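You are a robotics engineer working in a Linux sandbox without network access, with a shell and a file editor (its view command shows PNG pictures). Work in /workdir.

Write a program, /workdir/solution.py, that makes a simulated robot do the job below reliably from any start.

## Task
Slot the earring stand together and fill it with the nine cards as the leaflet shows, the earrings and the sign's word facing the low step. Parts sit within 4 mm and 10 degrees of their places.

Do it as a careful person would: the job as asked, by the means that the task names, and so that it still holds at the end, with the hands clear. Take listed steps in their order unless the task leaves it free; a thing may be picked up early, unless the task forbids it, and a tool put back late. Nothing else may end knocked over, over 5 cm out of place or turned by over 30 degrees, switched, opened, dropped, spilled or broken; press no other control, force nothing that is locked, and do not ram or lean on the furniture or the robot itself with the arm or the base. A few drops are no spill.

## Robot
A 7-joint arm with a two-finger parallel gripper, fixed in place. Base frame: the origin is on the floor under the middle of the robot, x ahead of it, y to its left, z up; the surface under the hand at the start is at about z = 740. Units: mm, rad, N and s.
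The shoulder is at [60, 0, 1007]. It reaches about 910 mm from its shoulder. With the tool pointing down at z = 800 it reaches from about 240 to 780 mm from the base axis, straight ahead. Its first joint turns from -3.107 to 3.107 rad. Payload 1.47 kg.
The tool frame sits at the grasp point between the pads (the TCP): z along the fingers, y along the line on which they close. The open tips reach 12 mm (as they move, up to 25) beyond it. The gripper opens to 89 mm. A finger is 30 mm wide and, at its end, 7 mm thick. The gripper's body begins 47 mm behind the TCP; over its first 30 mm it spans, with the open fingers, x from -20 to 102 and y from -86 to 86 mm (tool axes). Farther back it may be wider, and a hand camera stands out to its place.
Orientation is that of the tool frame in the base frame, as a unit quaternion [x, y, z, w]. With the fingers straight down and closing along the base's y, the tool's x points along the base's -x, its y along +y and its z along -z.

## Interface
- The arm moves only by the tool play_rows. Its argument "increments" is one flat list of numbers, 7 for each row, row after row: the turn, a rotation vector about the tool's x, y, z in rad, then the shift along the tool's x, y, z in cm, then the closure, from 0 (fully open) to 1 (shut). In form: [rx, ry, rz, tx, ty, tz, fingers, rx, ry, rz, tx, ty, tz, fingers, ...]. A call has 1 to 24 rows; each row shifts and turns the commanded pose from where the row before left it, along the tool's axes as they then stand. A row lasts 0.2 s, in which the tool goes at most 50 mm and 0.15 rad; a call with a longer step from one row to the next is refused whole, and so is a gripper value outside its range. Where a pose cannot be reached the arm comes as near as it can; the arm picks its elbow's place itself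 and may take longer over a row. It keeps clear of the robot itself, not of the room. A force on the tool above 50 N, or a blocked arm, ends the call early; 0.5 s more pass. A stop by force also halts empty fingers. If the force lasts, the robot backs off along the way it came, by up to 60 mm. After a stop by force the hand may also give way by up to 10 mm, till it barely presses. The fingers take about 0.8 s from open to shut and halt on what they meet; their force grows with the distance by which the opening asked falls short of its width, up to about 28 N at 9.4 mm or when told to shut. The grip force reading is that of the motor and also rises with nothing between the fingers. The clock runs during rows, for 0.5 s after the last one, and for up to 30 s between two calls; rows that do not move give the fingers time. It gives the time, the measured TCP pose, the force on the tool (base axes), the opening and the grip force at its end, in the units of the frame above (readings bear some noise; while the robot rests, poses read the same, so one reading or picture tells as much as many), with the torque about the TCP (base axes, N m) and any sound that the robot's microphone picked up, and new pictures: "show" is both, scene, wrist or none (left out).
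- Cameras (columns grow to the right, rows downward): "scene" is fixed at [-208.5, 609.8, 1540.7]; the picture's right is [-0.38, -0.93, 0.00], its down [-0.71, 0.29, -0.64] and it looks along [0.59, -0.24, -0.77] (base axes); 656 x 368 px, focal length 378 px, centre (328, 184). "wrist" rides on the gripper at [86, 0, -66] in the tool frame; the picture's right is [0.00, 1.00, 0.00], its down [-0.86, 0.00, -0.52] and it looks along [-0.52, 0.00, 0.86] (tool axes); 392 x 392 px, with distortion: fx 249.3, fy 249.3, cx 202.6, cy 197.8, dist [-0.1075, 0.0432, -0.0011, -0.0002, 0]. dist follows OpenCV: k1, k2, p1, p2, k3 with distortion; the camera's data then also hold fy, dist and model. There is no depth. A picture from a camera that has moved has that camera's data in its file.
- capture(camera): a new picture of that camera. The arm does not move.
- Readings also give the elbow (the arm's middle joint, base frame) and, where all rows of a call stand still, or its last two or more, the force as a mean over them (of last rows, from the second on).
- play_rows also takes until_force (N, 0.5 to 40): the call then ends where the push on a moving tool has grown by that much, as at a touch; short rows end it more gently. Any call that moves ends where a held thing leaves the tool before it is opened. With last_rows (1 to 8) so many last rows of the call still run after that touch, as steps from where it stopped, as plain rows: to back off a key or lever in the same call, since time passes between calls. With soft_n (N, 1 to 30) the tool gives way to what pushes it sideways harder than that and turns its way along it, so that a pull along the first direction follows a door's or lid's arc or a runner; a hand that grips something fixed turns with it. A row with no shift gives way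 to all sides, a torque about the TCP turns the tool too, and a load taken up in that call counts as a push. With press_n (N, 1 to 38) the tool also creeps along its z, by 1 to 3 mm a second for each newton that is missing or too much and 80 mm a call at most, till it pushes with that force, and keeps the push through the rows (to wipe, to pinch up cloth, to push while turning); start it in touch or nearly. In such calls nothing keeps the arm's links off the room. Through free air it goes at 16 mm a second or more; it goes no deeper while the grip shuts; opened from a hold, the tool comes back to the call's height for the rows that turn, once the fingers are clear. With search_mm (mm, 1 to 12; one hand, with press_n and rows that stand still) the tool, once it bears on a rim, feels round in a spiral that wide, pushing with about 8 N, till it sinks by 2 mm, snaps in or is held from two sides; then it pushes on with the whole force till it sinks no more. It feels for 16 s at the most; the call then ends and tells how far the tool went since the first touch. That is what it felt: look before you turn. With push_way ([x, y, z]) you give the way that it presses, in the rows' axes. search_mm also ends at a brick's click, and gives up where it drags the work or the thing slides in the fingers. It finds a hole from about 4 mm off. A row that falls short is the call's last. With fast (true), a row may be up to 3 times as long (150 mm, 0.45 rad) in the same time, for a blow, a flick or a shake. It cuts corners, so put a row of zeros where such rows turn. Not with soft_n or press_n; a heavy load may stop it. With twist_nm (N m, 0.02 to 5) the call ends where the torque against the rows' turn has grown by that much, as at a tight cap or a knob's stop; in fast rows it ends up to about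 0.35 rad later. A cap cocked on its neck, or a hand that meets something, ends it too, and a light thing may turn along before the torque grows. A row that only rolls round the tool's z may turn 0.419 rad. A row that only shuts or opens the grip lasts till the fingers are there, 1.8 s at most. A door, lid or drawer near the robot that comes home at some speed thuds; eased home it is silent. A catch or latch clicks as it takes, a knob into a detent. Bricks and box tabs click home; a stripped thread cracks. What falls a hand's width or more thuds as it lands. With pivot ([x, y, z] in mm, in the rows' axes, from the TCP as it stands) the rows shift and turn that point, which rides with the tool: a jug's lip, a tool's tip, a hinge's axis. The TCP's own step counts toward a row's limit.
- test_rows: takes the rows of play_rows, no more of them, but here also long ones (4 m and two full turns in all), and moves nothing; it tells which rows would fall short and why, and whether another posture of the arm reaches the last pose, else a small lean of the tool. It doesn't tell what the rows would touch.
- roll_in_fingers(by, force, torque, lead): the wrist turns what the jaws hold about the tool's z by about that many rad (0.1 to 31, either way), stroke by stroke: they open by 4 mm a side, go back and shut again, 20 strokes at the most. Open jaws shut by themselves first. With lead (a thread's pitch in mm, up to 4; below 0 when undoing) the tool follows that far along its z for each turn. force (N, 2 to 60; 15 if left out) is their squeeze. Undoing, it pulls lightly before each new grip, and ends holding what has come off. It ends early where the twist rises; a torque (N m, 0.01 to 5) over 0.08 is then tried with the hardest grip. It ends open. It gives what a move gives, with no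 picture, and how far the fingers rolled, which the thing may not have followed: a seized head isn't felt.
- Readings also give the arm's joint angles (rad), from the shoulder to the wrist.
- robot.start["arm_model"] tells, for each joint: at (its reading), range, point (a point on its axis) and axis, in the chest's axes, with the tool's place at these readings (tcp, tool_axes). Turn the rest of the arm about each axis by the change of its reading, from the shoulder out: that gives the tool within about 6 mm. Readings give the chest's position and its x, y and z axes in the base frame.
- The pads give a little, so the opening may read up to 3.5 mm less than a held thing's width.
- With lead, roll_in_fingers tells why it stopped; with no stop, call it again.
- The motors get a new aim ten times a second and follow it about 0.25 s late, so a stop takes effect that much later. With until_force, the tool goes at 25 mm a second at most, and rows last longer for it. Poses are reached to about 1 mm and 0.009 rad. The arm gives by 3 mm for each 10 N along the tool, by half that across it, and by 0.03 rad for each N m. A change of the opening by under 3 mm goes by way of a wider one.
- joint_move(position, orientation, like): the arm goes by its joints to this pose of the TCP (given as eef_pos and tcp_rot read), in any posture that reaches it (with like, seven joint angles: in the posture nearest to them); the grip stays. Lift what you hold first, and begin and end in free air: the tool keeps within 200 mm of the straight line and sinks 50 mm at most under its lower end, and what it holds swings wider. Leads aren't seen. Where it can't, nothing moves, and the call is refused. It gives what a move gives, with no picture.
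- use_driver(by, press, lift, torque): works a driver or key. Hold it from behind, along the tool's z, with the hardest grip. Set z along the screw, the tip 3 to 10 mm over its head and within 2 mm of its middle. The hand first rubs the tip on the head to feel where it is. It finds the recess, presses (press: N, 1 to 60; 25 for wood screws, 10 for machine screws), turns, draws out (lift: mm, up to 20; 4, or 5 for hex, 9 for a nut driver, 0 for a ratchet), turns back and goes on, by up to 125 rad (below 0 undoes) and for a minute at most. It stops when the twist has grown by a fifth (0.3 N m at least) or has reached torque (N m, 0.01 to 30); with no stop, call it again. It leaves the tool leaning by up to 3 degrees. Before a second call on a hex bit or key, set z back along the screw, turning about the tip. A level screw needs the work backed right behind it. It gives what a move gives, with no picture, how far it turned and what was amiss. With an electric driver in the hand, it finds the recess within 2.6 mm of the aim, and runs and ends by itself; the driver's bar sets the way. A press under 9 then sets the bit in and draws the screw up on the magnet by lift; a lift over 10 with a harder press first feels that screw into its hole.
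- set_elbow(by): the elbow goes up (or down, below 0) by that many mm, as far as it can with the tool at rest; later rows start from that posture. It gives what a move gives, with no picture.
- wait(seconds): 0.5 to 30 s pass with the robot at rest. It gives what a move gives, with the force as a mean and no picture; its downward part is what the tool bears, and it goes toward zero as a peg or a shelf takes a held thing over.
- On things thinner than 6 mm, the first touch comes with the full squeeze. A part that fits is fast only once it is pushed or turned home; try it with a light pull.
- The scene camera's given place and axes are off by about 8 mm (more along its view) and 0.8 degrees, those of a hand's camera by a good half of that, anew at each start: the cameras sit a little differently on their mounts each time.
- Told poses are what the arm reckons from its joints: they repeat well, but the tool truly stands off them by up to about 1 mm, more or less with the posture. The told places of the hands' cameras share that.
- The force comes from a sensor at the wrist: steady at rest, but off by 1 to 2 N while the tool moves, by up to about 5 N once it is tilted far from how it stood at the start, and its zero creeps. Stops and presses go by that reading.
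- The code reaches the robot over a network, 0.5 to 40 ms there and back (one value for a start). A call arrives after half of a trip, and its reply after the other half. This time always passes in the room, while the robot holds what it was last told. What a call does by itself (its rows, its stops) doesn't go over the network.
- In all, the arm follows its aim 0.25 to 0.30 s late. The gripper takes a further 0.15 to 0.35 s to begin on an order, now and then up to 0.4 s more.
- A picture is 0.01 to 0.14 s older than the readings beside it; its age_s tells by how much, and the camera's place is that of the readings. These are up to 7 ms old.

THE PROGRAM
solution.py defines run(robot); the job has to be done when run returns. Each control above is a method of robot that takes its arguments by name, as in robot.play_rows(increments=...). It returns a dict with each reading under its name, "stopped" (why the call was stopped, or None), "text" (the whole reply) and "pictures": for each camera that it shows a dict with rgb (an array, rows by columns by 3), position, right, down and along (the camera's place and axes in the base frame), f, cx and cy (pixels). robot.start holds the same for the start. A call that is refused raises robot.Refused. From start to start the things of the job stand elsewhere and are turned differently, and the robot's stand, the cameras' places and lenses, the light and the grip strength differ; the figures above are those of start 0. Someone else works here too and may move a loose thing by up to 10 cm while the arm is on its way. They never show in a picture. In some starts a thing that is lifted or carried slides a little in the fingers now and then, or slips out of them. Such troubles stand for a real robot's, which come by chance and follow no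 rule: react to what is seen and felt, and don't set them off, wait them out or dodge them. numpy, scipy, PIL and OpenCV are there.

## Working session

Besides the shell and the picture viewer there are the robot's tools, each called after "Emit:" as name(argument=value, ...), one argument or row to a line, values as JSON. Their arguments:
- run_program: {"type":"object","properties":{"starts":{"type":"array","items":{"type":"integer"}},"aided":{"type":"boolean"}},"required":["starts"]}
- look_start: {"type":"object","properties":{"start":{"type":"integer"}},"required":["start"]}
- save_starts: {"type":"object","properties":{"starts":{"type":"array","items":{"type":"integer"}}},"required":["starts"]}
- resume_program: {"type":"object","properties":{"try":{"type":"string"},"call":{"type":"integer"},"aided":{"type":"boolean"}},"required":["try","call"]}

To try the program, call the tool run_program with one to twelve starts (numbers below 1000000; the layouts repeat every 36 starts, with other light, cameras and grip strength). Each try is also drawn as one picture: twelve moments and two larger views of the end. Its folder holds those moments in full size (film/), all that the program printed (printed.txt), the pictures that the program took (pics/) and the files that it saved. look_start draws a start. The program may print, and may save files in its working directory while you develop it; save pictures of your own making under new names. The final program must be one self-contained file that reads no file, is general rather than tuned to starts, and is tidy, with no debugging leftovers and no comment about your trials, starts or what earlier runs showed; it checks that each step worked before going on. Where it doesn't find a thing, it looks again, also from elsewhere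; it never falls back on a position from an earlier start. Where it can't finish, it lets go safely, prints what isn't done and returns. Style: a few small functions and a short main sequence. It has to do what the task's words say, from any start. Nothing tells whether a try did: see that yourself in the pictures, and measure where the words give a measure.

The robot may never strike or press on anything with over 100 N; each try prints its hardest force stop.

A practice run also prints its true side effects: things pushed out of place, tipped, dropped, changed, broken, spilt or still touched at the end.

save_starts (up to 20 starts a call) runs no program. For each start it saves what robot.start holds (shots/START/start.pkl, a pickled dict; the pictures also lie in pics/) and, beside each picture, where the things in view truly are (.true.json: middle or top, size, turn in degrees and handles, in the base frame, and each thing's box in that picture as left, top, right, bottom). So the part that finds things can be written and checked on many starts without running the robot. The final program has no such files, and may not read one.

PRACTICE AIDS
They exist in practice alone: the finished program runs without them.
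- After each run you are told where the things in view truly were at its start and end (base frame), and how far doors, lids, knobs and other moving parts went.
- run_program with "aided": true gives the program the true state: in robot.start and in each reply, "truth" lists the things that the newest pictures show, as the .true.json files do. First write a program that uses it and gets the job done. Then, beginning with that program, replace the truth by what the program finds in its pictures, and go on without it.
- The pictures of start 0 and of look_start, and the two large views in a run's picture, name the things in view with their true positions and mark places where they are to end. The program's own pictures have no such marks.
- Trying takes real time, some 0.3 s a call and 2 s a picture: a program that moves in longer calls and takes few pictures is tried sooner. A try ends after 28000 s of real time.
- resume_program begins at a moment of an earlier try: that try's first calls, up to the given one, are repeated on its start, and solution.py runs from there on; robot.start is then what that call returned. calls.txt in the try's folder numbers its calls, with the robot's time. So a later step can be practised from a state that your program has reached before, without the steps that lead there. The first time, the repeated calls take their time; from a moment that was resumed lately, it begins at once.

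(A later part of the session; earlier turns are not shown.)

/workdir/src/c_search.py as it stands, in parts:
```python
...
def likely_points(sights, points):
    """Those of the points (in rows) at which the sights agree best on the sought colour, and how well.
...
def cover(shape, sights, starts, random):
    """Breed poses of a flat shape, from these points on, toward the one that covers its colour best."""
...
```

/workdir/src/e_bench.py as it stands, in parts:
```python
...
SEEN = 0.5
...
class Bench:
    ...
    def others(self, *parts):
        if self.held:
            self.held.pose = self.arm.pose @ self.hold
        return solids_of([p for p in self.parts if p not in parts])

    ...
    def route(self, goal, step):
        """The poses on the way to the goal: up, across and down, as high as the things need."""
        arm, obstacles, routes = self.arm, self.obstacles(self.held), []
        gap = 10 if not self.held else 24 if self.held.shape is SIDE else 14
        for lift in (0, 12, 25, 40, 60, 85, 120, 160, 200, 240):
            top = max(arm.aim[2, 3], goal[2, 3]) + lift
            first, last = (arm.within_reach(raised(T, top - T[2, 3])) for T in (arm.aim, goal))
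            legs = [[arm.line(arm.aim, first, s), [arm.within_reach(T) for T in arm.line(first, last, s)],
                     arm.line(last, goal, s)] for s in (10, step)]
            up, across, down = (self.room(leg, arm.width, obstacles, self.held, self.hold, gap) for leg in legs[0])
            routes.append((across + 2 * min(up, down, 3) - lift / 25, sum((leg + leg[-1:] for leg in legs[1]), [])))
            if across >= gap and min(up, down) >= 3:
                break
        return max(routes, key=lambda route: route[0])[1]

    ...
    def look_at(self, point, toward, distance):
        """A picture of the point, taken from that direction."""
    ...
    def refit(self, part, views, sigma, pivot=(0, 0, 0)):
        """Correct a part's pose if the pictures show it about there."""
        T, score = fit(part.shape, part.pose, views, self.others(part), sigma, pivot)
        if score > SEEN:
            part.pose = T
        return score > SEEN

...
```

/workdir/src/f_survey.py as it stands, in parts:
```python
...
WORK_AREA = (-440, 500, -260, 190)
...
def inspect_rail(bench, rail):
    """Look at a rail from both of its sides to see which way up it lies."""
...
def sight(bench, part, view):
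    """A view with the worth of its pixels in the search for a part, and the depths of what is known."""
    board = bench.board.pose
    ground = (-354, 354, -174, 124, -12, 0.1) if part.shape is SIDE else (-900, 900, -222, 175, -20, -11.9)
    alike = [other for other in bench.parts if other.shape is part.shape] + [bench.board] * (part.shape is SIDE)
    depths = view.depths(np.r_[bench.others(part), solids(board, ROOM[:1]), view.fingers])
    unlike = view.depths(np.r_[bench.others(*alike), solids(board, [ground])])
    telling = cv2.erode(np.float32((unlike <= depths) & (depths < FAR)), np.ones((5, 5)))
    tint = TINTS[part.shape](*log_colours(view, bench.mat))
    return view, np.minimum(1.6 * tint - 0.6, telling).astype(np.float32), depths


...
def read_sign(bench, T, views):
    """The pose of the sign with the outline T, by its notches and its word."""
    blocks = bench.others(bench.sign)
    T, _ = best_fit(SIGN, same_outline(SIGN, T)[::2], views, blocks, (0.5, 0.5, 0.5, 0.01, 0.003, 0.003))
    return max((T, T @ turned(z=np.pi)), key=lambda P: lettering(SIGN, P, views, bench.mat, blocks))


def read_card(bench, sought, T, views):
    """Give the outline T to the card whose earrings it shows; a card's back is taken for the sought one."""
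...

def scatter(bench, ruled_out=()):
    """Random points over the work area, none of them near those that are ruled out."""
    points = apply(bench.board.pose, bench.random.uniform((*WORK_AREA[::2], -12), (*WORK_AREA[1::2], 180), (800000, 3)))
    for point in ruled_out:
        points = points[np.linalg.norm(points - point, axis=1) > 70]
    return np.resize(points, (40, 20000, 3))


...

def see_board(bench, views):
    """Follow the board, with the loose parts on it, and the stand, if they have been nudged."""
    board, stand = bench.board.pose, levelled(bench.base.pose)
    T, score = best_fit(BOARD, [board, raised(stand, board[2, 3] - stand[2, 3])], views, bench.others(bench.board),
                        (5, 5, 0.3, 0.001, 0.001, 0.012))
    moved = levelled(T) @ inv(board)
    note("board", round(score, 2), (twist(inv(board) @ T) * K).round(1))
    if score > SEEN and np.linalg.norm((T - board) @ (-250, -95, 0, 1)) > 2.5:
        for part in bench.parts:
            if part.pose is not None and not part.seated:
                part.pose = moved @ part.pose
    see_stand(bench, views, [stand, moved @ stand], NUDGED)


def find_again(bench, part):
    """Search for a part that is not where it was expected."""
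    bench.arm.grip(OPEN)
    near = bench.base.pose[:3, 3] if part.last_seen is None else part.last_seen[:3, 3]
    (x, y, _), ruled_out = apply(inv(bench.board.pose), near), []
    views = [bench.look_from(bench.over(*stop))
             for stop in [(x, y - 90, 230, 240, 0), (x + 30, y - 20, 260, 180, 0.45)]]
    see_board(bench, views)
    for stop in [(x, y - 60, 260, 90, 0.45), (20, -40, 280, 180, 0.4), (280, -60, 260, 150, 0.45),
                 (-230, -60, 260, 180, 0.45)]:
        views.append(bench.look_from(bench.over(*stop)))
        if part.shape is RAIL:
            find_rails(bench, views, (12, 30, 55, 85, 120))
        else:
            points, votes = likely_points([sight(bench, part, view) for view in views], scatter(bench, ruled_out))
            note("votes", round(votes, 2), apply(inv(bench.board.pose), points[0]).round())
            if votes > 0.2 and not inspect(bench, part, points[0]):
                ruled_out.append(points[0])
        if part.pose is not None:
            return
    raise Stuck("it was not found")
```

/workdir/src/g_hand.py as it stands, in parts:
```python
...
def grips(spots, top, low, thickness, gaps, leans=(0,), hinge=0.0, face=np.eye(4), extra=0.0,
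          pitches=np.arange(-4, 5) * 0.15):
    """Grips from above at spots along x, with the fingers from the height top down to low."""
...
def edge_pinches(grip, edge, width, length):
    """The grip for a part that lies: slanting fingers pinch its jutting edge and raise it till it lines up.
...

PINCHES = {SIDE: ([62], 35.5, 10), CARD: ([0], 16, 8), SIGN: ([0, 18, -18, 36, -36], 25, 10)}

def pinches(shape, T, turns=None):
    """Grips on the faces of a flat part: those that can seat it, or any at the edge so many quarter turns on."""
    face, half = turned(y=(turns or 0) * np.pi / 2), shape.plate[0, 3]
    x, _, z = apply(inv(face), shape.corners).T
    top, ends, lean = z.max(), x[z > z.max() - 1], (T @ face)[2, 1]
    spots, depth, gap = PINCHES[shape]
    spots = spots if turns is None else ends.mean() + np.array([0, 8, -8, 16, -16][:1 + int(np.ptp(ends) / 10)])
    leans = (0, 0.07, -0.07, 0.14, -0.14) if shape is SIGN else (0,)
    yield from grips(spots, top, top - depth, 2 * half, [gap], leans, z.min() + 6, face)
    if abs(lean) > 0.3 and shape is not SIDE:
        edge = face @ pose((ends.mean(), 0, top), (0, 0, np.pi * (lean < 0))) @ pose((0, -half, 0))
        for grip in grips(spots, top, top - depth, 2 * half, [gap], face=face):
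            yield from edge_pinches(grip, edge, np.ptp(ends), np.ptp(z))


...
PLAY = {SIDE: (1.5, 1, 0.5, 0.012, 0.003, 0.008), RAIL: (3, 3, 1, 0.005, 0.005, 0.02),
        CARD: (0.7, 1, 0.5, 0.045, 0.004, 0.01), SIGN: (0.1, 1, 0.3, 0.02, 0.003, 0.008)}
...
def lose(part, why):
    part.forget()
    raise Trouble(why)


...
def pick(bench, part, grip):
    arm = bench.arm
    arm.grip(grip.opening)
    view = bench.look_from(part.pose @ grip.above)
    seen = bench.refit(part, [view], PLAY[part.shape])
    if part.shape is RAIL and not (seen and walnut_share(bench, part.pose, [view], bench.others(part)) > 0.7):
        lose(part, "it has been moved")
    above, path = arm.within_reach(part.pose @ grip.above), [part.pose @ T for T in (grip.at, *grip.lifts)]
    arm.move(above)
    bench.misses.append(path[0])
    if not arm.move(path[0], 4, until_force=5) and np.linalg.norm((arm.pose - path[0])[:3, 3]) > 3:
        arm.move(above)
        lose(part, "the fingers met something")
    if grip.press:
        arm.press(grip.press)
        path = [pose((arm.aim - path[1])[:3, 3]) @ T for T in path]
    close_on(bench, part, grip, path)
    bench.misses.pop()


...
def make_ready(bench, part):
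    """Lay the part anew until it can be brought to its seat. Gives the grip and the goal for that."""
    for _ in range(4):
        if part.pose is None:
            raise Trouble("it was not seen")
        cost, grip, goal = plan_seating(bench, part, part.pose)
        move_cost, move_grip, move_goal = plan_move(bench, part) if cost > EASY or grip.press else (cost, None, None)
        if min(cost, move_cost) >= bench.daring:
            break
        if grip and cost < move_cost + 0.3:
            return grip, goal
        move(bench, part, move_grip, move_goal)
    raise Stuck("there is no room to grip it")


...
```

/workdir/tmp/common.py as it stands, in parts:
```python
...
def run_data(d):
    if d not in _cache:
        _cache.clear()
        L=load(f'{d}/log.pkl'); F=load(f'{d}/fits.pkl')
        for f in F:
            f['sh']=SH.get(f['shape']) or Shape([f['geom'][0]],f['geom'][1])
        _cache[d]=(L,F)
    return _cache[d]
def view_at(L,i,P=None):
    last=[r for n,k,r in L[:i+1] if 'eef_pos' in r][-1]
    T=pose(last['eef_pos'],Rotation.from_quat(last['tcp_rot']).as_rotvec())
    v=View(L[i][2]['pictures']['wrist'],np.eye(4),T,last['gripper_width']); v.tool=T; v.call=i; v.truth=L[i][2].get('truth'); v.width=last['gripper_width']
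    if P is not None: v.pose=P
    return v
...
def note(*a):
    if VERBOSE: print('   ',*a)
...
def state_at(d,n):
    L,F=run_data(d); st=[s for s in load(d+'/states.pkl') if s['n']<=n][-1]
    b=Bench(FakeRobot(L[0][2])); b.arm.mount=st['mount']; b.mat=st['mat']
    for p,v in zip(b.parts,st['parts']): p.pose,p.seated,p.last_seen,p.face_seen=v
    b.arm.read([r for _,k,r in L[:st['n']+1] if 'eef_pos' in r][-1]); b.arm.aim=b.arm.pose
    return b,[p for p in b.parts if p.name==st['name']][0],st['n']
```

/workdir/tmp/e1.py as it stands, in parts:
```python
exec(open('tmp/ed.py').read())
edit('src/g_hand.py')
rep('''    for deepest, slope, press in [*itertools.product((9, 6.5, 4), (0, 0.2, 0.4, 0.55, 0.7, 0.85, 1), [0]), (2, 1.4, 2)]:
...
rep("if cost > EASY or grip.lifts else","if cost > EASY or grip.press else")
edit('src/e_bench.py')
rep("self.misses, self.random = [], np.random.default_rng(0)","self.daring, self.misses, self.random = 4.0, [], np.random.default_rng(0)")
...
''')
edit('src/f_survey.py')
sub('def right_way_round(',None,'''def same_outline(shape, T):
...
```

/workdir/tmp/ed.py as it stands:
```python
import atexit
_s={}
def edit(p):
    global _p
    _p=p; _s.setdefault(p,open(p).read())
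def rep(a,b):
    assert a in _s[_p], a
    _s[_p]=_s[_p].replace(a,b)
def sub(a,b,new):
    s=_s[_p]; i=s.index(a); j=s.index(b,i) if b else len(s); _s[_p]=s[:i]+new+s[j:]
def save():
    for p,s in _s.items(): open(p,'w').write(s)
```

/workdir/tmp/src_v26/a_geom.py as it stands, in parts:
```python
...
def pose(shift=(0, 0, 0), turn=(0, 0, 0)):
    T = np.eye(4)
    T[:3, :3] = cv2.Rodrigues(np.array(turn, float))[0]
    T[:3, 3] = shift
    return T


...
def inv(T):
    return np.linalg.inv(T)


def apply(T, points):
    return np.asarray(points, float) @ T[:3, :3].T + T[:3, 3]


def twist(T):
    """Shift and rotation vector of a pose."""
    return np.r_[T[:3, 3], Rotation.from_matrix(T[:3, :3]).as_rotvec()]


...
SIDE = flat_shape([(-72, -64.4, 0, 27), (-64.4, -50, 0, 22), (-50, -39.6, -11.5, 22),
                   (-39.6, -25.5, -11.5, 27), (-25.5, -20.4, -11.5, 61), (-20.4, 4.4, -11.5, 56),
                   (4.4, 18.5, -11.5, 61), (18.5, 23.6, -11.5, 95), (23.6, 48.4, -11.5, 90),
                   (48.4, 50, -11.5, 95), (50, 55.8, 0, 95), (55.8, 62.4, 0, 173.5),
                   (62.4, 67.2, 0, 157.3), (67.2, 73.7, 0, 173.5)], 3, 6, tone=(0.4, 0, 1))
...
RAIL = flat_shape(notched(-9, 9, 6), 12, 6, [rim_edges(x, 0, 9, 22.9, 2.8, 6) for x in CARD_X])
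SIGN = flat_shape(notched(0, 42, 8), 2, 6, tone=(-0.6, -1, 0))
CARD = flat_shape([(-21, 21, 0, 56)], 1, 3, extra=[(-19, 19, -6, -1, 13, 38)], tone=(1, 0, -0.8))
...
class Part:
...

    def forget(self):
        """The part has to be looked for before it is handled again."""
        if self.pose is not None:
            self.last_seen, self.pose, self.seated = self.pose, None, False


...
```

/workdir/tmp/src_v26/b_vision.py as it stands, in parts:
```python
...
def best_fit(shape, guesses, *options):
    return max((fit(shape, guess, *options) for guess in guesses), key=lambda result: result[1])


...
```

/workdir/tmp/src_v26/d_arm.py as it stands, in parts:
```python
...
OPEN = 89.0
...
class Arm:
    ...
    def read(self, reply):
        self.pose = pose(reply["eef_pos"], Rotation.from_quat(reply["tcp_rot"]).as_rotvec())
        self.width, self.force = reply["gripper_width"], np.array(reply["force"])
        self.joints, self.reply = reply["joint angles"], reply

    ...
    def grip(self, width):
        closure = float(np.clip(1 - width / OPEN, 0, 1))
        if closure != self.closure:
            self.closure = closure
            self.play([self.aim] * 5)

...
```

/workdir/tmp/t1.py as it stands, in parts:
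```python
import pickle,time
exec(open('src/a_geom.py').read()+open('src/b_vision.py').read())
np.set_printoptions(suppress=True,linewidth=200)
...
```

```bash
cd /workdir && cp -r src tmp/src_v27 && python - <<'E'
exec(open('tmp/ed.py').read())
edit('src/e_bench.py')
rep('''        gap = 10 if not self.held else 24 if self.held.shape is SIDE else 14
''','''        gap = 10 if not self.held else 24 if self.held.shape is SIDE else 14
        if any(part.lost for part in self.parts):
            gap = 60
''')
edit('src/a_geom.py')
rep('''    def forget(self):''','''    @property
    def lost(self):
        return self.pose is None and self.last_seen is not None

    def forget(self):''')
edit('src/f_survey.py')
rep('(-900, 900, -222, 175, -20, -11.9)','(*WORK_AREA[:2], -222, 175, -20, -11.9)')
sub('def scatter(','def see_board(','''def scatter(bench, area, ruled_out=()):
    """Random points over an area of the board's plane, none of them near those that are ruled out."""
    points = apply(bench.board.pose, bench.random.uniform((*area[::2], -12), (*area[1::2], 180), (800000, 3)))
    for point in ruled_out:
        points = points[np.linalg.norm(points - point, axis=1) > 70]
    return np.resize(points, (40, 20000, 3))


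def spot(bench, part, views, point):
    """Give a flat part the pose at which the pictures show its outline near the point. False if they don't."""
    shape, sights = part.shape, [sight(bench, part, view) for view in views]
    x, y, _ = apply(inv(bench.board.pose), point)
    starts, _ = likely_points(sights, scatter(bench, (x - 90, x + 90, y - 90, y + 90)))
    guesses = [cover(shape, sights, starts, bench.random) for _ in range(6 if shape is SIDE else 4)]
    sigma = np.r_[1, 1, 1, 0.8 / shape.levers] * (1 if shape is CARD else 2.5)
    T, score = best_fit(shape, guesses, views, bench.others(part), sigma, shape.middle)
    note("spot", part.name, round(score, 2), (twist(inv(bench.board.pose) @ T) * K).round())
    if score < {SIGN: 0.33, SIDE: 0.45, CARD: SEEN}[shape]:
        return False
    if shape is CARD:
        read_card(bench, part, T, views)
    else:
        part.pose = read_sign(bench, T, views) if shape is SIGN else T
    return True


def inspect(bench, part, point):
    """Look closely from several sides to see just how a part lies near that point. False if none does."""
    if part.shape is RAIL:
        return inspect_rail(bench, part)
    bench.arm.grip(OPEN)
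    views = [bench.look_at(point, bench.board.pose[:3, :3] @ toward, 170 if part.shape is CARD else 270)
             for toward in ((0, 0.3, 1), (-0.5, -0.3, 1), (0.4, -0.55, 1))]
    part.forget()
    found = spot(bench, part, views, point)
    for other in bench.cards:
        if found and other.lost:
            spot(bench, other, views, point)
    return found


''')
edit('src/g_hand.py')
rep('''PINCHES = {SIDE: ([62], 35.5, 10), CARD: ([0], 16, 8), SIGN: ([0, 18, -18, 36, -36], 25, 10)}''',
'''PINCHES = {SIDE: ([62], 35.5, 10), CARD: ([0], 16, 8), SIGN: ([0, 18, -18, 36, -36], 25, 10)}''')
rep('''    yield from grips(spots, top, top - depth, 2 * half, [gap], leans, z.min() + 6, face)
''','''    yield from grips(spots, top, top - depth, 2 * half, [gap, 3], leans, z.min() + 6, face)
''')
rep('''            yield from edge_pinches(grip, edge, np.ptp(ends), np.ptp(z))
''','''            yield from (pinch for pinch in edge_pinches(grip, edge, np.ptp(ends), np.ptp(z))
                        if not (pinch.press and shape is CARD and lean < 0))
''')
rep('''    seen = bench.refit(part, [view], PLAY[part.shape])
''','''    seen = bench.refit(part, [view], PLAY[part.shape])
    if part.shape is CARD and not seen and part.last_seen is None:
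        lose(part, "it has been moved")
''')
rep('''    if part.pose is None:
        find_again(bench, part)
    if part.shape is SIDE:
        free_rails''','''    if part.pose is not None and part.last_seen is not None and part.shape is not RAIL:
        inspect(bench, part, apply(part.pose, part.shape.middle))
    if part.pose is None:
        find_again(bench, part)
    if part.shape is SIDE:
        free_rails''')
save()
E
grep -h "fit pick CARD" runs/02[034]*/notes.txt runs/028*/notes.txt runs/030*/notes.txt | awk '{print $5}' | sort -n | uniq -c | tr '\n' ';' | tr -s ' '; grep -n -B1 -A3 "fit pick" runs/030_start64/notes.txt | cut -c1-130 | head -60
```

```text
 1 0.01; 1 0.32; 1 0.33; 1 0.34; 1 0.35; 3 0.38; 6 0.39; 5 0.4; 2 0.41; 3 0.42; 2 0.43; 3 0.44; 2 0.45; 3 0.46; 5 0.47; 6 0.48; 9 0.49; 7 0.5; 4 0.51; 9 0.52; 6 0.53; 9 0.54; 4 0.55; 6 0.56; 11 0.57; 4 0.58; 3 0.59; 4 0.6; 1 0.61; 3 0.62; 1 0.63; 8 0.64; 2 0.65; 5 0.66; 2 0.67; 6 0.68; 8 0.69; 2 0.7; 2 0.71; 2 0.72; 5 0.73; 2 0.75; 1 0.76; 2 0.77; 7 0.78; 6 0.79; 8 0.8; 7 0.81; 1 0.82; 2 0.83; 1 0.84; 3 0.85; 1 0.86; 2 0.87; 1 0.88; 4 0.89; 1 0.9;9-16 TROUBLE there is no room to grip it
10:20   fit pick CARD 0.57 [-0.1 -0.3 -0.   0.8 -0.  -0.1]
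11-23 shut 1.9 [-0.9 -0.6  0.5]
12-23 gripped red drop 1.9 [-0.9 -0.6  0.5] 24.5 0.04 1
13-26   held truth red drop [-0.8 -0.1 -0.6] 0 0.2
--
19-32 check red drop 0.76 [0.2 0.4 0.7 8.4 0.2 0. ]
20:34   fit pick CARD 0.58 [-0.1  0.1 -0.   1.6 -0.  -0.5]
21-37 shut 1.9 [-1.  -0.5  0.8]
22-37 gripped yellow drop 1.9 [-1.  -0.5  0.8] 24.2 0.04 1
23-40   held truth yellow drop [-0.6  0.2 -0.7] 0 0.3
--
29-46 check yellow drop 0.75 [0.3 0.4 0.7 8.4 0.2 0. ]
30:48   fit pick CARD 0.48 [ 0.1  0.   0.   1.5  0.  -0.6]
31-51 shut 1.9 [-0.9 -0.4  0.7]
32-51 gripped teal drop 1.9 [-0.9 -0.4  0.7] 23.8 0.04 1
33-54   held truth teal drop [-1.2 -0.2  0.1] 0 0.2
--
39-60 check teal drop 0.74 [ 0.3  0.5  0.7  8.1  0.2 -0. ]
40:62   fit pick CARD 0.42 [ 0.   0.  -0.   2.7 -0.  -0.1]
41-65 TROUBLE the fingers met something
42-73   fit see_board BOARD 0.85 [-0.2  0.5  0.1  0.   0.   0. ]
43-73   fit see_board BOARD 0.85 [ 0.   0.7  0.1  0.   0.  -0. ]
--
50-82 TROUBLE there is no room to grip it
51:88   fit pick CARD 0.6 [-0.1 -0.  -0.   3.2 -0.   0. ]
52-91 shut 1.9 [-1.2 -0.7  0.7]
53-91 gripped red bar 1.9 [-1.2 -0.7  0.7] 24.8 0.04 1
54-95   held truth red bar [-0.4  0.4 -0.1] 0 0.2
--
60-101 check red bar 0.77 [0.2 0.4 0.8 8.2 0.1 0. ]
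61:103   fit pick CARD 0.52 [-0.1  0.1 -0.   1.4 -0.  -0.5]
62-106 shut 1.9 [-0.6 -0.5  0.5]
63-106 gripped yellow bar 1.9 [-0.6 -0.5  0.5] 23.5 0.04 1
64-110   held truth yellow bar [-0.6 -0.3 -6.1] 1 0.1
--
83-133 move red disc 1.31 2.0 10 [221. -79.  15.  -2.  98. -71.]
84:136   fit pick CARD 0.86 [ 0.2 -0.1  0.2 -0.2  0.  -0.1]
85-140 shut 0.0 [-0.8  1.5  4.9]
86-141    # play_rows 940.0 ['stopped in row 4: the held thing left the tool; the commanded pose is now the measured one']
87-141 gripped red disc 0.0 [-0.3  0.1  1.1] 22.0 1.31 11
--
97-160 move red disc 1.44 2.0 10 [ 236. -104.   39. -125.   52.  -22.]
98:163   fit pick CARD 0.78 [-0.2  0.4 -0.5  0.2 -0.  -0. ]
99-167    # play_rows 1015.3 ['stopped in row 4: the held thing left the tool; the commanded pose is now the measured one']
100-167 shut 0.0 [0.3 1.  2.2]
101-168 gripped red disc 0.0 [0.1 0.3 0.6] 20.7 1.44 11
--
111-187 move red disc 1.24 2.0 10 [ 236. -104.   39. -125.   52.  -22.]
112:192   fit pick CARD 0.78 [-0.4 -0.   0.1 -0.2  0.  -0.2]
113-195 TROUBLE the fingers met something
114-196 TROUBLE there is no room to grip it
115-203   fit see_board BOARD 0.83 [-0.2  0.7  0.2 -0.   0.   0. ]
--
123-212 move red disc 1.37 2.0 10 [ 236. -104.   39. -125.   52.  -22.]
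124:217   fit pick CARD 0.8 [-0.1  0.2 -0.2  0.1 -0.1  0.1]
125-221 shut 0.0 [1.6 0.9 5.4]
126-222    # play_rows 1178.6 ['stopped in row 3: the held thing left the tool; the commanded pose is now the measured one']
127-222 gripped red disc 0.0 [0.1 0.6 0.6] 20.1 1.37 11
--
```

```bash
cd /workdir && python - <<'E'
exec(open('tmp/ed.py').read())
edit('src/g_hand.py')
rep('''    if part.shape is CARD and not seen and part.last_seen is None:
        lose(part, "it has been moved")
''','')
edit('src/f_survey.py')
rep("scatter(bench, ruled_out))","scatter(bench, WORK_AREA, ruled_out))")
save()
E
sed -n 1,9p runs/030_start64/notes.txt | cut -c1-150; sed -n 44,50p runs/030_start64/notes.txt | cut -c1-150; cat tmp/t18.py | head -40
```

```text
5   fit see_board BOARD 0.8 [-0.2  0.3  0.1  0.   0.   0. ]
5   fit see_board BOARD 0.8 [-0.2  0.9  0.1  0.   0.  -0.1]
5 board 0.8 [-0.2  0.3  0.1  0.   0.   0. ]
5   fit see_stand STAND 0.65 [ 0.5  0.8 -0.2  0.1  0.   0.1]
5   fit see_stand STAND 0.65 [ 0.8  0.5 -0.2  0.1  0.   0. ]
7 votes 2.92 [-252.  -84.   33.]
16 spot red disc 0.88 [-249.  -47.   15.   -0. -127.  128.]
16 matches red disc [0.65 0.   0.   0.63] [0.  0.  0.6 0.4 0.  0.  0.  0.3 0. ] [-0.1   0.    0.    0.12]
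16 TROUBLE there is no room to grip it
73 board 0.85 [-0.2  0.5  0.1  0.   0.   0. ]
73   fit see_stand STAND 0.67 [0.8 0.7 0.1 0.1 0.  0.1]
73   fit see_stand STAND 0.67 [1.  0.2 0.  0.1 0.  0.1]
75 votes 1.78 [-252.  -32.   54.]
82 spot teal bar 0.59 [-491.  -13.   84.  -57.   62.   46.]
82 matches teal bar [0. 0. 0. 0.] [0. 0. 0. 0. 0. 0. 0. 0. 0.] [-0.03  0.    0.   -0.05]
82 TROUBLE there is no room to grip it
exec(open('tmp/common.py').read())
F=pickle.load(open('tmp/fallen.pkl','rb'))
def desc(b,p,r):
    c,g,goal=r
    if not g: return '   -   '
    tool=inv(b.board.pose)@p.pose@g.at
    return f'{c:.2f} t{g.thickness:.0f} s{np.linalg.norm(twist(inv(g.at)@g.taken)[3:]):.2f} o{g.opening:.0f} z{tool[:3,2].round(1)} e{g.retreat.round()[::2]}'
for f in falls(sorted(glob.glob('runs/01[56]_*'))):
    if f['tag'] not in F: continue
    b,p=f['bench'],f['part']; p.pose=F[f['tag']]; p.face_seen=p.shape is not CARD or p.pose[2,1]<0; t=time.time()
    a=plan_seating(b,p,p.pose); t1=time.time(); m=plan_move(b,p)
    print(f['tag'],p.name,'| seat',desc(b,p,a),'| move',desc(b,p,m),m[1] and apply(inv(b.board.pose)@m[2],p.shape.middle).round(),'%.0f %.0fs'%(t1-t,time.time()-t1))
```

```bash
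cd /workdir && cat > tmp/t31.py <<'E'
# re-run the spot of logged inspections: t31.py DIR:call ...
exec(open('/workdir/tmp/common.py').read())
VERBOSE=True
for a in sys.argv[1:]:
    d,n=a.split(':'); d='runs/'+d; n=int(n)
    b,p,n0=state_at(d,n); L,F=run_data(d)
    f=[f for f in F if f['n']==n and f['who']=='spot'][0]
    views=[view_at(L,c,P) for c,P in f['views']]
    name=[re.match(r'\d+ spot (.*?) \d',l)[1] for l in open(d+'/notes.txt') if l.startswith(f'{n} spot')][0]
    p=[q for q in b.parts if q.name==name][0]; p.forget()
    # the point that the three cameras look at
    A=sum(np.eye(3)-np.outer(v.pose[:3,2],v.pose[:3,2]) for v in views); pt=np.linalg.solve(A,sum((np.eye(3)-np.outer(v.pose[:3,2],v.pose[:3,2]))@v.pose[:3,3] for v in views))
    print(a,name,apply(inv(b.board.pose),pt).round(),[(apply(inv(b.board.pose),x['centre']).round().tolist(),x['tilt']) for x in views[-1].truth or [] if name in x['name']])
    t=time.time(); spot(b,p,views,pt); print('   ->',None if p.pose is None else apply(inv(b.board.pose)@p.pose,p.shape.middle).round(),p.face_seen,round(time.time()-t))
E
OMP_NUM_THREADS=1 python tmp/t31.py 030_start64:82 029_start67:17 029_start67:81 029_start67:127 029_start67:194 029_start67:228
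```

```text
030_start64:82 teal bar [-240.  -36.   86.] [([-250.0, -39.0, 34.0], 11)]
    spot teal bar 0.73 [-251.  -31.   61.  169.   -0.    0.]
    matches teal bar [0.   0.35 0.38 0.  ] [0.  0.3 0.  0.  0.  0.4 0.4 0.  0. ] [ 0.15  0.2   0.27 -0.1 ]
   -> [-251.  -36.   34.] True 13
029_start67:17 teal drop [-244.  -38.   78.] [([-240.0, -34.0, 25.0], 11)]
    spot teal drop 0.71 [-241.  -24.    1.   11.   -0.   -1.]
    matches teal drop [0. 0. 0. 0.] [0. 0. 0. 0. 0. 0. 0. 0. 0.] [ 0.04 -0.1  -0.1   0.  ]
   -> [-241.  -30.   28.] False 11
029_start67:81 teal bar [-243.  -40.   79.] [([-249.0, -49.0, 31.0], 11)]
    spot teal bar 0.34 [-249.  -46.   74. -150.    3.  -14.]
   -> None True 11
029_start67:127 teal bar [-244.  -41.   74.] [([-249.0, -49.0, 31.0], 11)]
    spot teal bar 0.33 [-249.  -46.   74. -149.    4.  -15.]
   -> None False 11
029_start67:194 teal drop [-249.  -38.   75.] [([-241.0, -33.0, 25.0], 11)]
    spot teal drop 0.34 [-249.  -45.   73. -150.    3.  -11.]
   -> None True 11
029_start67:228 teal drop [-247.  -37.   80.] [([-241.0, -33.0, 25.0], 11)]
    spot teal drop 0.34 [-250.  -46.   73. -151.    2.  -14.]
   -> None False 12
```

```bash
cd /workdir && python - <<'E'
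exec(open('tmp/ed.py').read())
edit('src/f_survey.py')
rep('''    sigma = np.r_[1, 1, 1, 0.8 / shape.levers] * (1 if shape is CARD else 2.5)
    T, score = best_fit(shape, guesses, views,''','''    sigma = np.r_[1, 1, 1, 0.8 / shape.levers] * (1 if shape is CARD else 2.5)
    T, score = best_fit(shape, guesses + [part.last_seen], views,''')
save()
E
OMP_NUM_THREADS=1 python tmp/t31.py 029_start67:81 && sh tmp/build.sh && python -c "
import ast;ast.parse(open('solution.py').read())"
```

```text
029_start67:81 teal bar [-243.  -40.   79.] [([-249.0, -49.0, 31.0], 11)]
    spot teal bar 0.74 [-250.  -40.    7.   11.   -0.    0.]
    matches teal bar [0.25 0.   0.   0.36] [0.  0.2 0.  0.  0.  0.3 0.4 0.  0. ] [ 0.19 -0.1  -0.05  0.18]
   -> [-250.  -45.   34.] True 12
```

Emit:
run_program(
  starts=[100,101,108,114,116,121,125,135],
)

```text
start 100: the program ran to its end; ended at 1683 s after 533 calls; force stops 0; side effects: none; picture: runs/032_start100/film.png
truly, at the start (base frame, mm): stepped side middle [610.0, 334.0, 847.0], turned -45.0 degrees; stepped side middle [674.0, 271.0, 847.0], turned -45.0 degrees; slotted rail middle [340.0, 243.0, 749.0], turned 136.0 degrees; red disc earring card middle [183.0, 544.0, 786.0], turned -45.0 degrees; teal disc earring card middle [266.0, 539.0, 786.0], turned -45.0 degrees; yellow disc earring card middle [101.0, 549.0, 786.0], turned -45.0 degrees; slotted rail middle [567.0, 85.0, 761.0], turned -12.0 degrees; teal drop earring card middle [178.0, 626.0, 786.0], turned -45.0 degrees; yellow drop earring card middle [188.0, 461.0, 786.0], turned -45.0 degrees; red drop earring card middle [227.0, 500.0, 786.0], turned -45.0 degrees; slotted rail middle [568.0, 228.0, 761.0], turned -45.0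 degrees; yellow bar earring card middle [144.0, 505.0, 786.0], turned -45.0 degrees; red bar earring card middle [139.0, 588.0, 786.0], turned -45.0 degrees; teal bar earring card middle [222.0, 583.0, 786.0], turned -45.0 degrees; earrings sign middle [308.0, 654.0, 773.0], turned -45.0 degrees; earring stand board middle [414.0, 421.0, 753.0], turned -45.0 degrees
truly, at the end (base frame, mm): stepped side middle [371.0, 499.0, 851.0], turned -45.0 degrees; stepped side middle [491.0, 378.0, 851.0], turned -45.0 degrees; slotted rail middle [340.0, 243.0, 749.0], turned 136.0 degrees; red disc earring card middle [182.0, 543.0, 785.0], turned -45.0 degrees; teal disc earring card middle [265.0, 538.0, 785.0], turned -45.0 degrees; yellow disc earring card middle [100.0, 548.0, 785.0], turned -45.0 degrees; slotted rail middle [567.0, 85.0, 761.0], turned -12.0 degrees; teal drop earring card middle [177.0, 626.0, 785.0], turned -45.0 degrees; yellow drop earring card middle [187.0, 460.0, 785.0], turned -45.0 degrees; red drop earring card middle [226.0, 499.0, 785.0], turned -45.0 degrees; slotted rail middle [394.0, 401.0, 795.0], turned -45.0 degrees; yellow bar earring card middle [143.0, 504.0, 785.0], turned -45.0 degrees; red bar earring card middle [138.0, 587.0, 785.0], turned -45.0 degrees; teal bar earring card middle [221.0, 582.0, 785.0], turned -45.0 degrees; earrings sign middle [476.0, 483.0, 941.0], turned -45.0 degrees; earring stand base middle [431.0, 438.0, 761.0], turned -45.0 degrees
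low rail: it does not sit in its place
low rail: it does not sit in its place
low rail: it does not sit in its place
middle rail: it has been moved
middle rail: it was not seen
middle rail: it was not seen
top rail: it was not seen
top rail: it was not seen
top rail: it was not seen
low rail: it was not seen
low rail: something lies in its place
middle rail: it was not seen
middle rail: it was not seen
middle rail: it was not seen
top rail: it was not seen
top rail: it was not seen
top rail: it was not seen
low rail: it was not seen
low rail: something lies in its place
middle rail: it was not seen
middle rail: it was not seen
middle rail: it was not seen
top rail: it was not seen
top rail: it was not seen
top rail: it was not seen
low rail: it was not seen
low rail: it does not sit in its place
low rail: it does not sit in its place
middle rail: it was not seen
middle rail: it was not seen
middle rail: it was not seen
top rail: it was not seen
top rail: it was not seen
top rail: it was not seen
sign: it has been moved
Not done: low rail, middle rail, top rail, yellow disc, teal disc, red disc, red drop, yellow drop, teal drop, teal bar, red bar, yellow bar

start 101: the program ran to its end; ended at 652 s after 286 calls; force stops 0; side effects: none; picture: runs/032_start101/film.png
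truly, at the start (base frame, mm): stepped side middle [540.0, 405.0, 847.0], turned -45.0 degrees; stepped side middle [603.0, 342.0, 847.0], turned -45.0 degrees; slotted rail middle [421.0, 223.0, 761.0], turned -45.0 degrees; red disc earring card middle [113.0, 615.0, 786.0], turned -45.0 degrees; teal disc earring card middle [195.0, 610.0, 786.0], turned -45.0 degrees; yellow disc earring card middle [30.0, 620.0, 786.0], turned -45.0 degrees; slotted rail middle [459.0, 261.0, 761.0], turned -45.0 degrees; teal drop earring card middle [107.0, 697.0, 786.0], turned -45.0 degrees; yellow drop earring card middle [117.0, 532.0, 786.0], turned -45.0 degrees; red drop earring card middle [156.0, 571.0, 786.0], turned -45.0 degrees; slotted rail middle [684.0, 293.0, 752.0], turned -136.0 degrees; yellow bar earring card middle [74.0, 576.0, 786.0], turned -45.0 degrees; red bar earring card middle [69.0, 658.0, 786.0], turned -45.0 degrees; teal bar earring card middle [151.0, 653.0, 786.0], turned -45.0 degrees; earrings sign middle [237.0, 725.0, 773.0], turned -45.0 degrees; earring stand base middle [361.0, 509.0, 761.0], turned -45.0 degrees
truly, at the end (base frame, mm): stepped side middle [300.0, 569.0, 851.0], turned -45.0 degrees; stepped side middle [421.0, 449.0, 851.0], turned -45.0 degrees; slotted rail middle [355.0, 503.0, 829.0], turned -45.0 degrees; red disc earring card middle [281.0, 505.0, 823.0], turned -45.0 degrees; teal disc earring card middle [319.0, 467.0, 823.0], turned -45.0 degrees; yellow disc earring card middle [357.0, 430.0, 823.0], turned -45.0 degrees; slotted rail middle [323.0, 472.0, 795.0], turned -45.0 degrees; teal drop earring card middle [312.0, 536.0, 857.0], turned -45.0 degrees; yellow drop earring card middle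 [350.0, 498.0, 857.0], turned -45.0 degrees; red drop earring card middle [388.0, 460.0, 857.0], turned -45.0 degrees; slotted rail middle [386.0, 534.0, 863.0], turned -45.0 degrees; yellow bar earring card middle [342.0, 568.0, 891.0], turned -45.0 degrees; red bar earring card middle [381.0, 529.0, 891.0], turned -45.0 degrees; teal bar earring card middle [419.0, 492.0, 891.0], turned -45.0 degrees; earrings sign middle [406.0, 555.0, 941.0], turned -45.0 degrees; earring stand base middle [361.0, 509.0, 761.0], turned -45.0 degrees
The stand is complete.

start 108: the program ran to its end; ended at 611 s after 268 calls; force stops 0; side effects: none; picture: runs/032_start108/film.png
truly, at the start (base frame, mm): stepped side middle [575.0, 370.0, 847.0], turned -45.0 degrees; stepped side middle [639.0, 306.0, 847.0], turned -45.0 degrees; slotted rail middle [405.0, 197.0, 758.0], turned 143.0 degrees; red disc earring card middle [148.0, 579.0, 786.0], turned -45.0 degrees; teal disc earring card middle [231.0, 574.0, 786.0], turned -45.0 degrees; yellow disc earring card middle [65.0, 584.0, 786.0], turned -45.0 degrees; slotted rail middle [494.0, 226.0, 761.0], turned -45.0 degrees; teal drop earring card middle [143.0, 662.0, 786.0], turned -45.0 degrees; yellow drop earring card middle [153.0, 496.0, 786.0], turned -45.0 degrees; red drop earring card middle [192.0, 535.0, 786.0], turned -45.0 degrees; slotted rail middle [529.0, 387.0, 761.0], turned 35.0 degrees; yellow bar earring card middle [109.0, 540.0, 786.0], turned -45.0 degrees; red bar earring card middle [104.0, 623.0, 786.0], turned -45.0 degrees; teal bar earring card middle [187.0, 618.0, 786.0], turned -45.0 degrees; earrings sign middle [272.0, 689.0, 773.0], turned -45.0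 degrees
truly, at the end (base frame, mm): stepped side middle [336.0, 534.0, 851.0], turned -45.0 degrees; stepped side middle [456.0, 414.0, 851.0], turned -45.0 degrees; slotted rail middle [390.0, 467.0, 829.0], turned 135.0 degrees; red disc earring card middle [316.0, 470.0, 823.0], turned -45.0 degrees; teal disc earring card middle [354.0, 432.0, 823.0], turned -45.0 degrees; yellow disc earring card middle [393.0, 394.0, 823.0], turned -45.0 degrees; slotted rail middle [421.0, 499.0, 863.0], turned -45.0 degrees; teal drop earring card middle [349.0, 502.0, 858.0], turned -45.0 degrees; yellow drop earring card middle [386.0, 462.0, 857.0], turned -45.0 degrees; red drop earring card middle [424.0, 424.0, 857.0], turned -45.0 degrees; slotted rail middle [358.0, 436.0, 795.0], turned 135.0 degrees; yellow bar earring card middle [379.0, 532.0, 891.0], turned -45.0 degrees; red bar earring card middle [416.0, 494.0, 891.0], turned -45.0 degrees; teal bar earring card middle [455.0, 456.0, 891.0], turned -45.0 degrees; earrings sign middle [441.0, 519.0, 941.0], turned -45.0 degrees; earring stand base middle [396.0, 474.0, 761.0], turned -45.0 degrees
The stand is complete.

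start 114: the program ran to its end; ended at 818 s after 347 calls; force stops 0; side effects: none; picture: runs/032_start114/film.png
truly, at the start (base frame, mm): stepped side middle [575.0, 370.0, 847.0], turned -45.0 degrees; stepped side middle [639.0, 306.0, 847.0], turned -45.0 degrees; slotted rail middle [434.0, 154.0, 749.0], turned 134.0 degrees; red disc earring card middle [148.0, 579.0, 786.0], turned -45.0 degrees; teal disc earring card middle [231.0, 574.0, 786.0], turned -45.0 degrees; yellow disc earring card middle [65.0, 584.0, 786.0], turned -45.0 degrees; slotted rail middle [519.0, 189.0, 761.0], turned 138.0 degrees; teal drop earring card middle [143.0, 662.0, 786.0], turned -45.0 degrees; yellow drop earring card middle [153.0, 496.0, 786.0], turned -45.0 degrees; red drop earring card middle [192.0, 535.0, 786.0], turned -45.0 degrees; slotted rail middle [596.0, 334.0, 761.0], turned 40.0 degrees; yellow bar earring card middle [109.0, 540.0, 786.0], turned -45.0 degrees; red bar earring card middle [104.0, 623.0, 786.0], turned -45.0 degrees; teal bar earring card middle [187.0, 618.0, 786.0], turned -45.0 degrees; earrings sign middle [272.0, 689.0, 773.0], turned -45.0 degrees
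truly, at the end (base frame, mm): stepped side middle [335.0, 533.0, 851.0], turned -45.0 degrees; stepped side middle [456.0, 413.0, 851.0], turned -45.0 degrees; slotted rail middle [420.0, 498.0, 863.0], turned 135.0 degrees; red disc earring card middle [315.0, 470.0, 823.0], turned -45.0 degrees; teal disc earring card middle [354.0, 431.0, 823.0], turned -45.0 degrees; yellow disc earring card middle [391.0, 393.0, 823.0], turned -45.0 degrees; slotted rail middle [358.0, 436.0, 795.0], turned 135.0 degrees; teal drop earring card middle [346.0, 500.0, 857.0], turned -45.0 degrees; yellow drop earring card middle [384.0, 462.0, 857.0], turned -45.0 degrees; red drop earring card middle [422.0, 424.0, 857.0], turned -45.0 degrees; slotted rail middle [389.0, 467.0, 829.0], turned 135.0 degrees; yellow bar earring card middle [378.0, 532.0, 892.0], turned -45.0 degrees; red bar earring card middle [415.0, 494.0, 891.0], turned -45.0 degrees; teal bar earring card middle [453.0, 455.0, 891.0], turned -45.0 degrees; earrings sign middle [440.0, 519.0, 941.0], turned -45.0 degrees; earring stand base middle [396.0, 473.0, 761.0], turned -45.0 degrees
top rail: there is no room to grip it
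top rail: there is no room to grip it
teal bar: it slipped out
The stand is complete.

start 116: the program ran to its end; ended at 1416 s after 559 calls; force stops 0; side effects: none; picture: runs/032_start116/film.png
truly, at the start (base frame, mm): stepped side middle [504.0, 370.0, 847.0], turned -45.0 degrees; stepped side middle [568.0, 306.0, 847.0], turned -45.0 degrees; slotted rail middle [385.0, 187.0, 761.0], turned -45.0 degrees; red disc earring card middle [77.0, 579.0, 786.0], turned -45.0 degrees; teal disc earring card middle [160.0, 574.0, 786.0], turned -45.0 degrees; yellow disc earring card middle [-5.0, 584.0, 786.0], turned -45.0 degrees; slotted rail middle [424.0, 226.0, 761.0], turned -45.0 degrees; teal drop earring card middle [72.0, 662.0, 786.0], turned -45.0 degrees; yellow drop earring card middle [82.0, 496.0, 786.0], turned -45.0 degrees; red drop earring card middle [121.0, 535.0, 786.0], turned -45.0 degrees; slotted rail middle [462.0, 264.0, 761.0], turned -45.0 degrees; yellow bar earring card middle [38.0, 540.0, 786.0], turned -45.0 degrees; red bar earring card middle [33.0, 623.0, 786.0], turned -45.0 degrees; teal bar earring card middle [116.0, 618.0, 786.0], turned -45.0 degrees; earrings sign middle [202.0, 689.0, 773.0], turned -45.0 degrees; earring stand base middle [325.0, 474.0, 761.0], turned -45.0 degrees
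truly, at the end (base frame, mm): stepped side middle [265.0, 534.0, 851.0], turned -45.0 degrees; stepped side middle [385.0, 414.0, 851.0], turned -45.0 degrees; slotted rail middle [287.0, 436.0, 795.0], turned -45.0 degrees; red disc earring card middle [244.0, 470.0, 823.0], turned -45.0 degrees; teal disc earring card middle [283.0, 432.0, 823.0], turned -45.0 degrees; yellow disc earring card middle [40.0, 542.0, 769.0], turned 135.0 degrees; slotted rail middle [349.0, 498.0, 863.0], turned -45.0 degrees; teal drop earring card middle [71.0, 661.0, 785.0], turned -45.0 degrees; yellow drop earring card middle [81.0, 495.0, 785.0], turned -45.0 degrees; red drop earring card middle [120.0, 534.0, 785.0], turned -45.0 degrees; slotted rail middle [410.0, 212.0, 761.0], turned -45.0 degrees; yellow bar earring card middle [307.0, 532.0, 891.0], turned -45.0 degrees; red bar earring card middle [345.0, 493.0, 891.0], turned -45.0 degrees; teal bar earring card middle [383.0, 456.0, 891.0], turned -45.0 degrees; earrings sign middle [369.0, 519.0, 941.0], turned -45.0 degrees; earring stand base middle [325.0, 474.0, 761.0], turned -45.0 degrees
low rail: it has been moved
middle rail: there is no room to grip it
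top rail: there is no room to grip it
middle rail: there is no room to grip it
top rail: there is no room to grip it
middle rail: the fingers met something
middle rail: the fingers met something
middle rail: the fingers met something
top rail: the fingers met something
middle rail: there is no room to grip it
yellow disc: it slipped out
yellow disc: there is no room to grip it
yellow disc: it slipped out
yellow disc: the arm was stopped on its way
yellow disc: the arm was stopped on its way
yellow disc: the arm was stopped on its way
yellow disc: the arm was stopped on its way
yellow disc: the arm was stopped on its way
yellow disc: the arm was stopped on its way
yellow disc: the arm was stopped on its way
yellow disc: the arm was stopped on its way
Not done: middle rail, yellow disc, red drop, yellow drop, teal drop

start 121: the program ran to its end; ended at 871 s after 358 calls; force stops 0; side effects: none; picture: runs/032_start121/film.png
truly, at the start (base frame, mm): stepped side middle [504.0, 441.0, 847.0], turned -45.0 degrees; stepped side middle [568.0, 377.0, 847.0], turned -45.0 degrees; slotted rail middle [354.0, 272.0, 761.0], turned 147.0 degrees; red disc earring card middle [77.0, 650.0, 786.0], turned -45.0 degrees; teal disc earring card middle [160.0, 645.0, 786.0], turned -45.0 degrees; yellow disc earring card middle [-5.0, 655.0, 786.0], turned -45.0 degrees; slotted rail middle [424.0, 296.0, 761.0], turned -45.0 degrees; teal drop earring card middle [72.0, 733.0, 786.0], turned -45.0 degrees; yellow drop earring card middle [82.0, 567.0, 786.0], turned -45.0 degrees; red drop earring card middle [121.0, 606.0, 786.0], turned -45.0 degrees; slotted rail middle [682.0, 358.0, 752.0], turned 43.0 degrees; yellow bar earring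 card middle [38.0, 611.0, 786.0], turned -45.0 degrees; red bar earring card middle [33.0, 694.0, 786.0], turned -45.0 degrees; teal bar earring card middle [116.0, 689.0, 786.0], turned -45.0 degrees; earrings sign middle [202.0, 760.0, 773.0], turned -45.0 degrees; earring stand board middle [308.0, 527.0, 753.0], turned -45.0 degrees
truly, at the end (base frame, mm): stepped side middle [265.0, 604.0, 851.0], turned -45.0 degrees; stepped side middle [385.0, 484.0, 851.0], turned -45.0 degrees; slotted rail middle [318.0, 537.0, 829.0], turned 135.0 degrees; red disc earring card middle [245.0, 539.0, 823.0], turned -45.0 degrees; teal disc earring card middle [284.0, 501.0, 823.0], turned -45.0 degrees; yellow disc earring card middle [321.0, 463.0, 823.0], turned -45.0 degrees; slotted rail middle [288.0, 505.0, 795.0], turned -45.0 degrees; teal drop earring card middle [275.0, 571.0, 857.0], turned -45.0 degrees; yellow drop earring card middle [314.0, 532.0, 857.0], turned -45.0 degrees; red drop earring card middle [351.0, 495.0, 857.0], turned -45.0 degrees; slotted rail middle [349.0, 568.0, 863.0], turned 135.0 degrees; yellow bar earring card middle [307.0, 602.0, 891.0], turned -45.0 degrees; red bar earring card middle [345.0, 564.0, 891.0], turned -45.0 degrees; teal bar earring card middle [383.0, 526.0, 891.0], turned -45.0 degrees; earrings sign middle [370.0, 589.0, 941.0], turned -45.0 degrees; earring stand base middle [325.0, 544.0, 761.0], turned -45.0 degrees
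teal bar: it slipped out
The stand is complete.

start 125: the program ran to its end; ended at 681 s after 295 calls; force stops 0; side effects: none; picture: runs/032_start125/film.png
truly, at the start (base frame, mm): stepped side middle [540.0, 334.0, 847.0], turned -45.0 degrees; stepped side middle [603.0, 271.0, 847.0], turned -45.0 degrees; slotted rail middle [496.0, 475.0, 761.0], turned -55.0 degrees; red disc earring card middle [113.0, 544.0, 786.0], turned -45.0 degrees; teal disc earring card middle [195.0, 539.0, 786.0], turned -45.0 degrees; yellow disc earring card middle [30.0, 549.0, 786.0], turned -45.0 degrees; slotted rail middle [503.0, 148.0, 761.0], turned -45.0 degrees; teal drop earring card middle [107.0, 626.0, 786.0], turned -45.0 degrees; yellow drop earring card middle [117.0, 461.0, 786.0], turned -45.0 degrees; red drop earring card middle [156.0, 500.0, 786.0], turned -45.0 degrees; slotted rail middle [698.0, 288.0, 761.0], turned 53.0 degrees; yellow bar earring card middle [74.0, 505.0, 786.0], turned -45.0 degrees; red bar earring card middle [69.0, 588.0, 786.0], turned -45.0 degrees; teal bar earring card middle [151.0, 583.0, 786.0], turned -45.0 degrees; earrings sign middle [237.0, 654.0, 773.0], turned -45.0 degrees; earring stand board middle [343.0, 421.0, 753.0], turned -45.0 degrees
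truly, at the end (base frame, mm): stepped side middle [300.0, 498.0, 851.0], turned -45.0 degrees; stepped side middle [420.0, 378.0, 851.0], turned -45.0 degrees; slotted rail middle [384.0, 462.0, 863.0], turned -45.0 degrees; red disc earring card middle [280.0, 434.0, 823.0], turned -45.0 degrees; teal disc earring card middle [318.0, 396.0, 823.0], turned -45.0 degrees; yellow disc earring card middle [356.0, 358.0, 823.0], turned -45.0 degrees; slotted rail middle [322.0, 400.0, 795.0], turned -45.0 degrees; teal drop earring card middle [310.0, 465.0, 857.0], turned -45.0 degrees; yellow drop earring card middle [349.0, 426.0, 857.0], turned -45.0 degrees; red drop earring card middle [387.0, 388.0, 857.0], turned -45.0 degrees; slotted rail middle [353.0, 431.0, 829.0], turned 135.0 degrees; yellow bar earring card middle [342.0, 496.0, 891.0], turned -45.0 degrees; red bar earring card middle [380.0, 458.0, 891.0], turned -45.0 degrees; teal bar earring card middle [418.0, 420.0, 891.0], turned -45.0 degrees; earrings sign middle [405.0, 482.0, 941.0], turned -45.0 degrees; earring stand base middle [360.0, 438.0, 761.0], turned -45.0 degrees
The stand is complete.

start 135: the program ran to its end; ended at 748 s after 295 calls; force stops 0; side effects: none; picture: runs/032_start135/film.png
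truly, at the start (base frame, mm): stepped side middle [575.0, 441.0, 847.0], turned -45.0 degrees; stepped side middle [639.0, 377.0, 847.0], turned -45.0 degrees; slotted rail middle [456.0, 258.0, 761.0], turned -45.0 degrees; red disc earring card middle [148.0, 650.0, 786.0], turned -45.0 degrees; teal disc earring card middle [231.0, 645.0, 786.0], turned -45.0 degrees; yellow disc earring card middle [65.0, 655.0, 786.0], turned -45.0 degrees; slotted rail middle [532.0, 241.0, 761.0], turned -43.0 degrees; teal drop earring card middle [143.0, 733.0, 786.0], turned -45.0 degrees; yellow drop earring card middle [153.0, 567.0, 786.0], turned -45.0 degrees; red drop earring card middle [192.0, 606.0, 786.0], turned -45.0 degrees; slotted rail middle [696.0, 318.0, 759.0], turned -113.0 degrees; yellow bar earring card middle [109.0, 611.0, 786.0], turned -45.0 degrees; red bar earring card middle [104.0, 694.0, 786.0], turned -45.0 degrees; teal bar earring card middle [187.0, 689.0, 786.0], turned -45.0 degrees; earrings sign middle [272.0, 760.0, 773.0], turned -45.0 degrees; earring stand base middle [396.0, 544.0, 761.0], turned -45.0 degrees
truly, at the end (base frame, mm): stepped side middle [331.0, 601.0, 851.0], turned -44.0 degrees; stepped side middle [453.0, 482.0, 851.0], turned -44.0 degrees; slotted rail middle [417.0, 567.0, 863.0], turned -44.0 degrees; red disc earring card middle [312.0, 537.0, 823.0], turned -44.0 degrees; teal disc earring card middle [351.0, 499.0, 823.0], turned -44.0 degrees; yellow disc earring card middle [390.0, 461.0, 823.0], turned -44.0 degrees; slotted rail middle [386.0, 535.0, 829.0], turned -44.0 degrees; teal drop earring card middle [343.0, 568.0, 857.0], turned -44.0 degrees; yellow drop earring card middle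 [382.0, 530.0, 857.0], turned -44.0 degrees; red drop earring card middle [421.0, 493.0, 857.0], turned -44.0 degrees; slotted rail middle [355.0, 503.0, 795.0], turned -44.0 degrees; yellow bar earring card middle [374.0, 600.0, 891.0], turned -44.0 degrees; red bar earring card middle [413.0, 562.0, 891.0], turned -44.0 degrees; teal bar earring card middle [451.0, 525.0, 891.0], turned -44.0 degrees; earrings sign middle [501.0, 303.0, 754.0], turned 135.0 degrees; earring stand base middle [392.0, 542.0, 761.0], turned -44.0 degrees
sign: there is no room to grip it
sign: there is no room to grip it
sign: there is no room to grip it
sign: there is no room to grip it
Not done: sign
```

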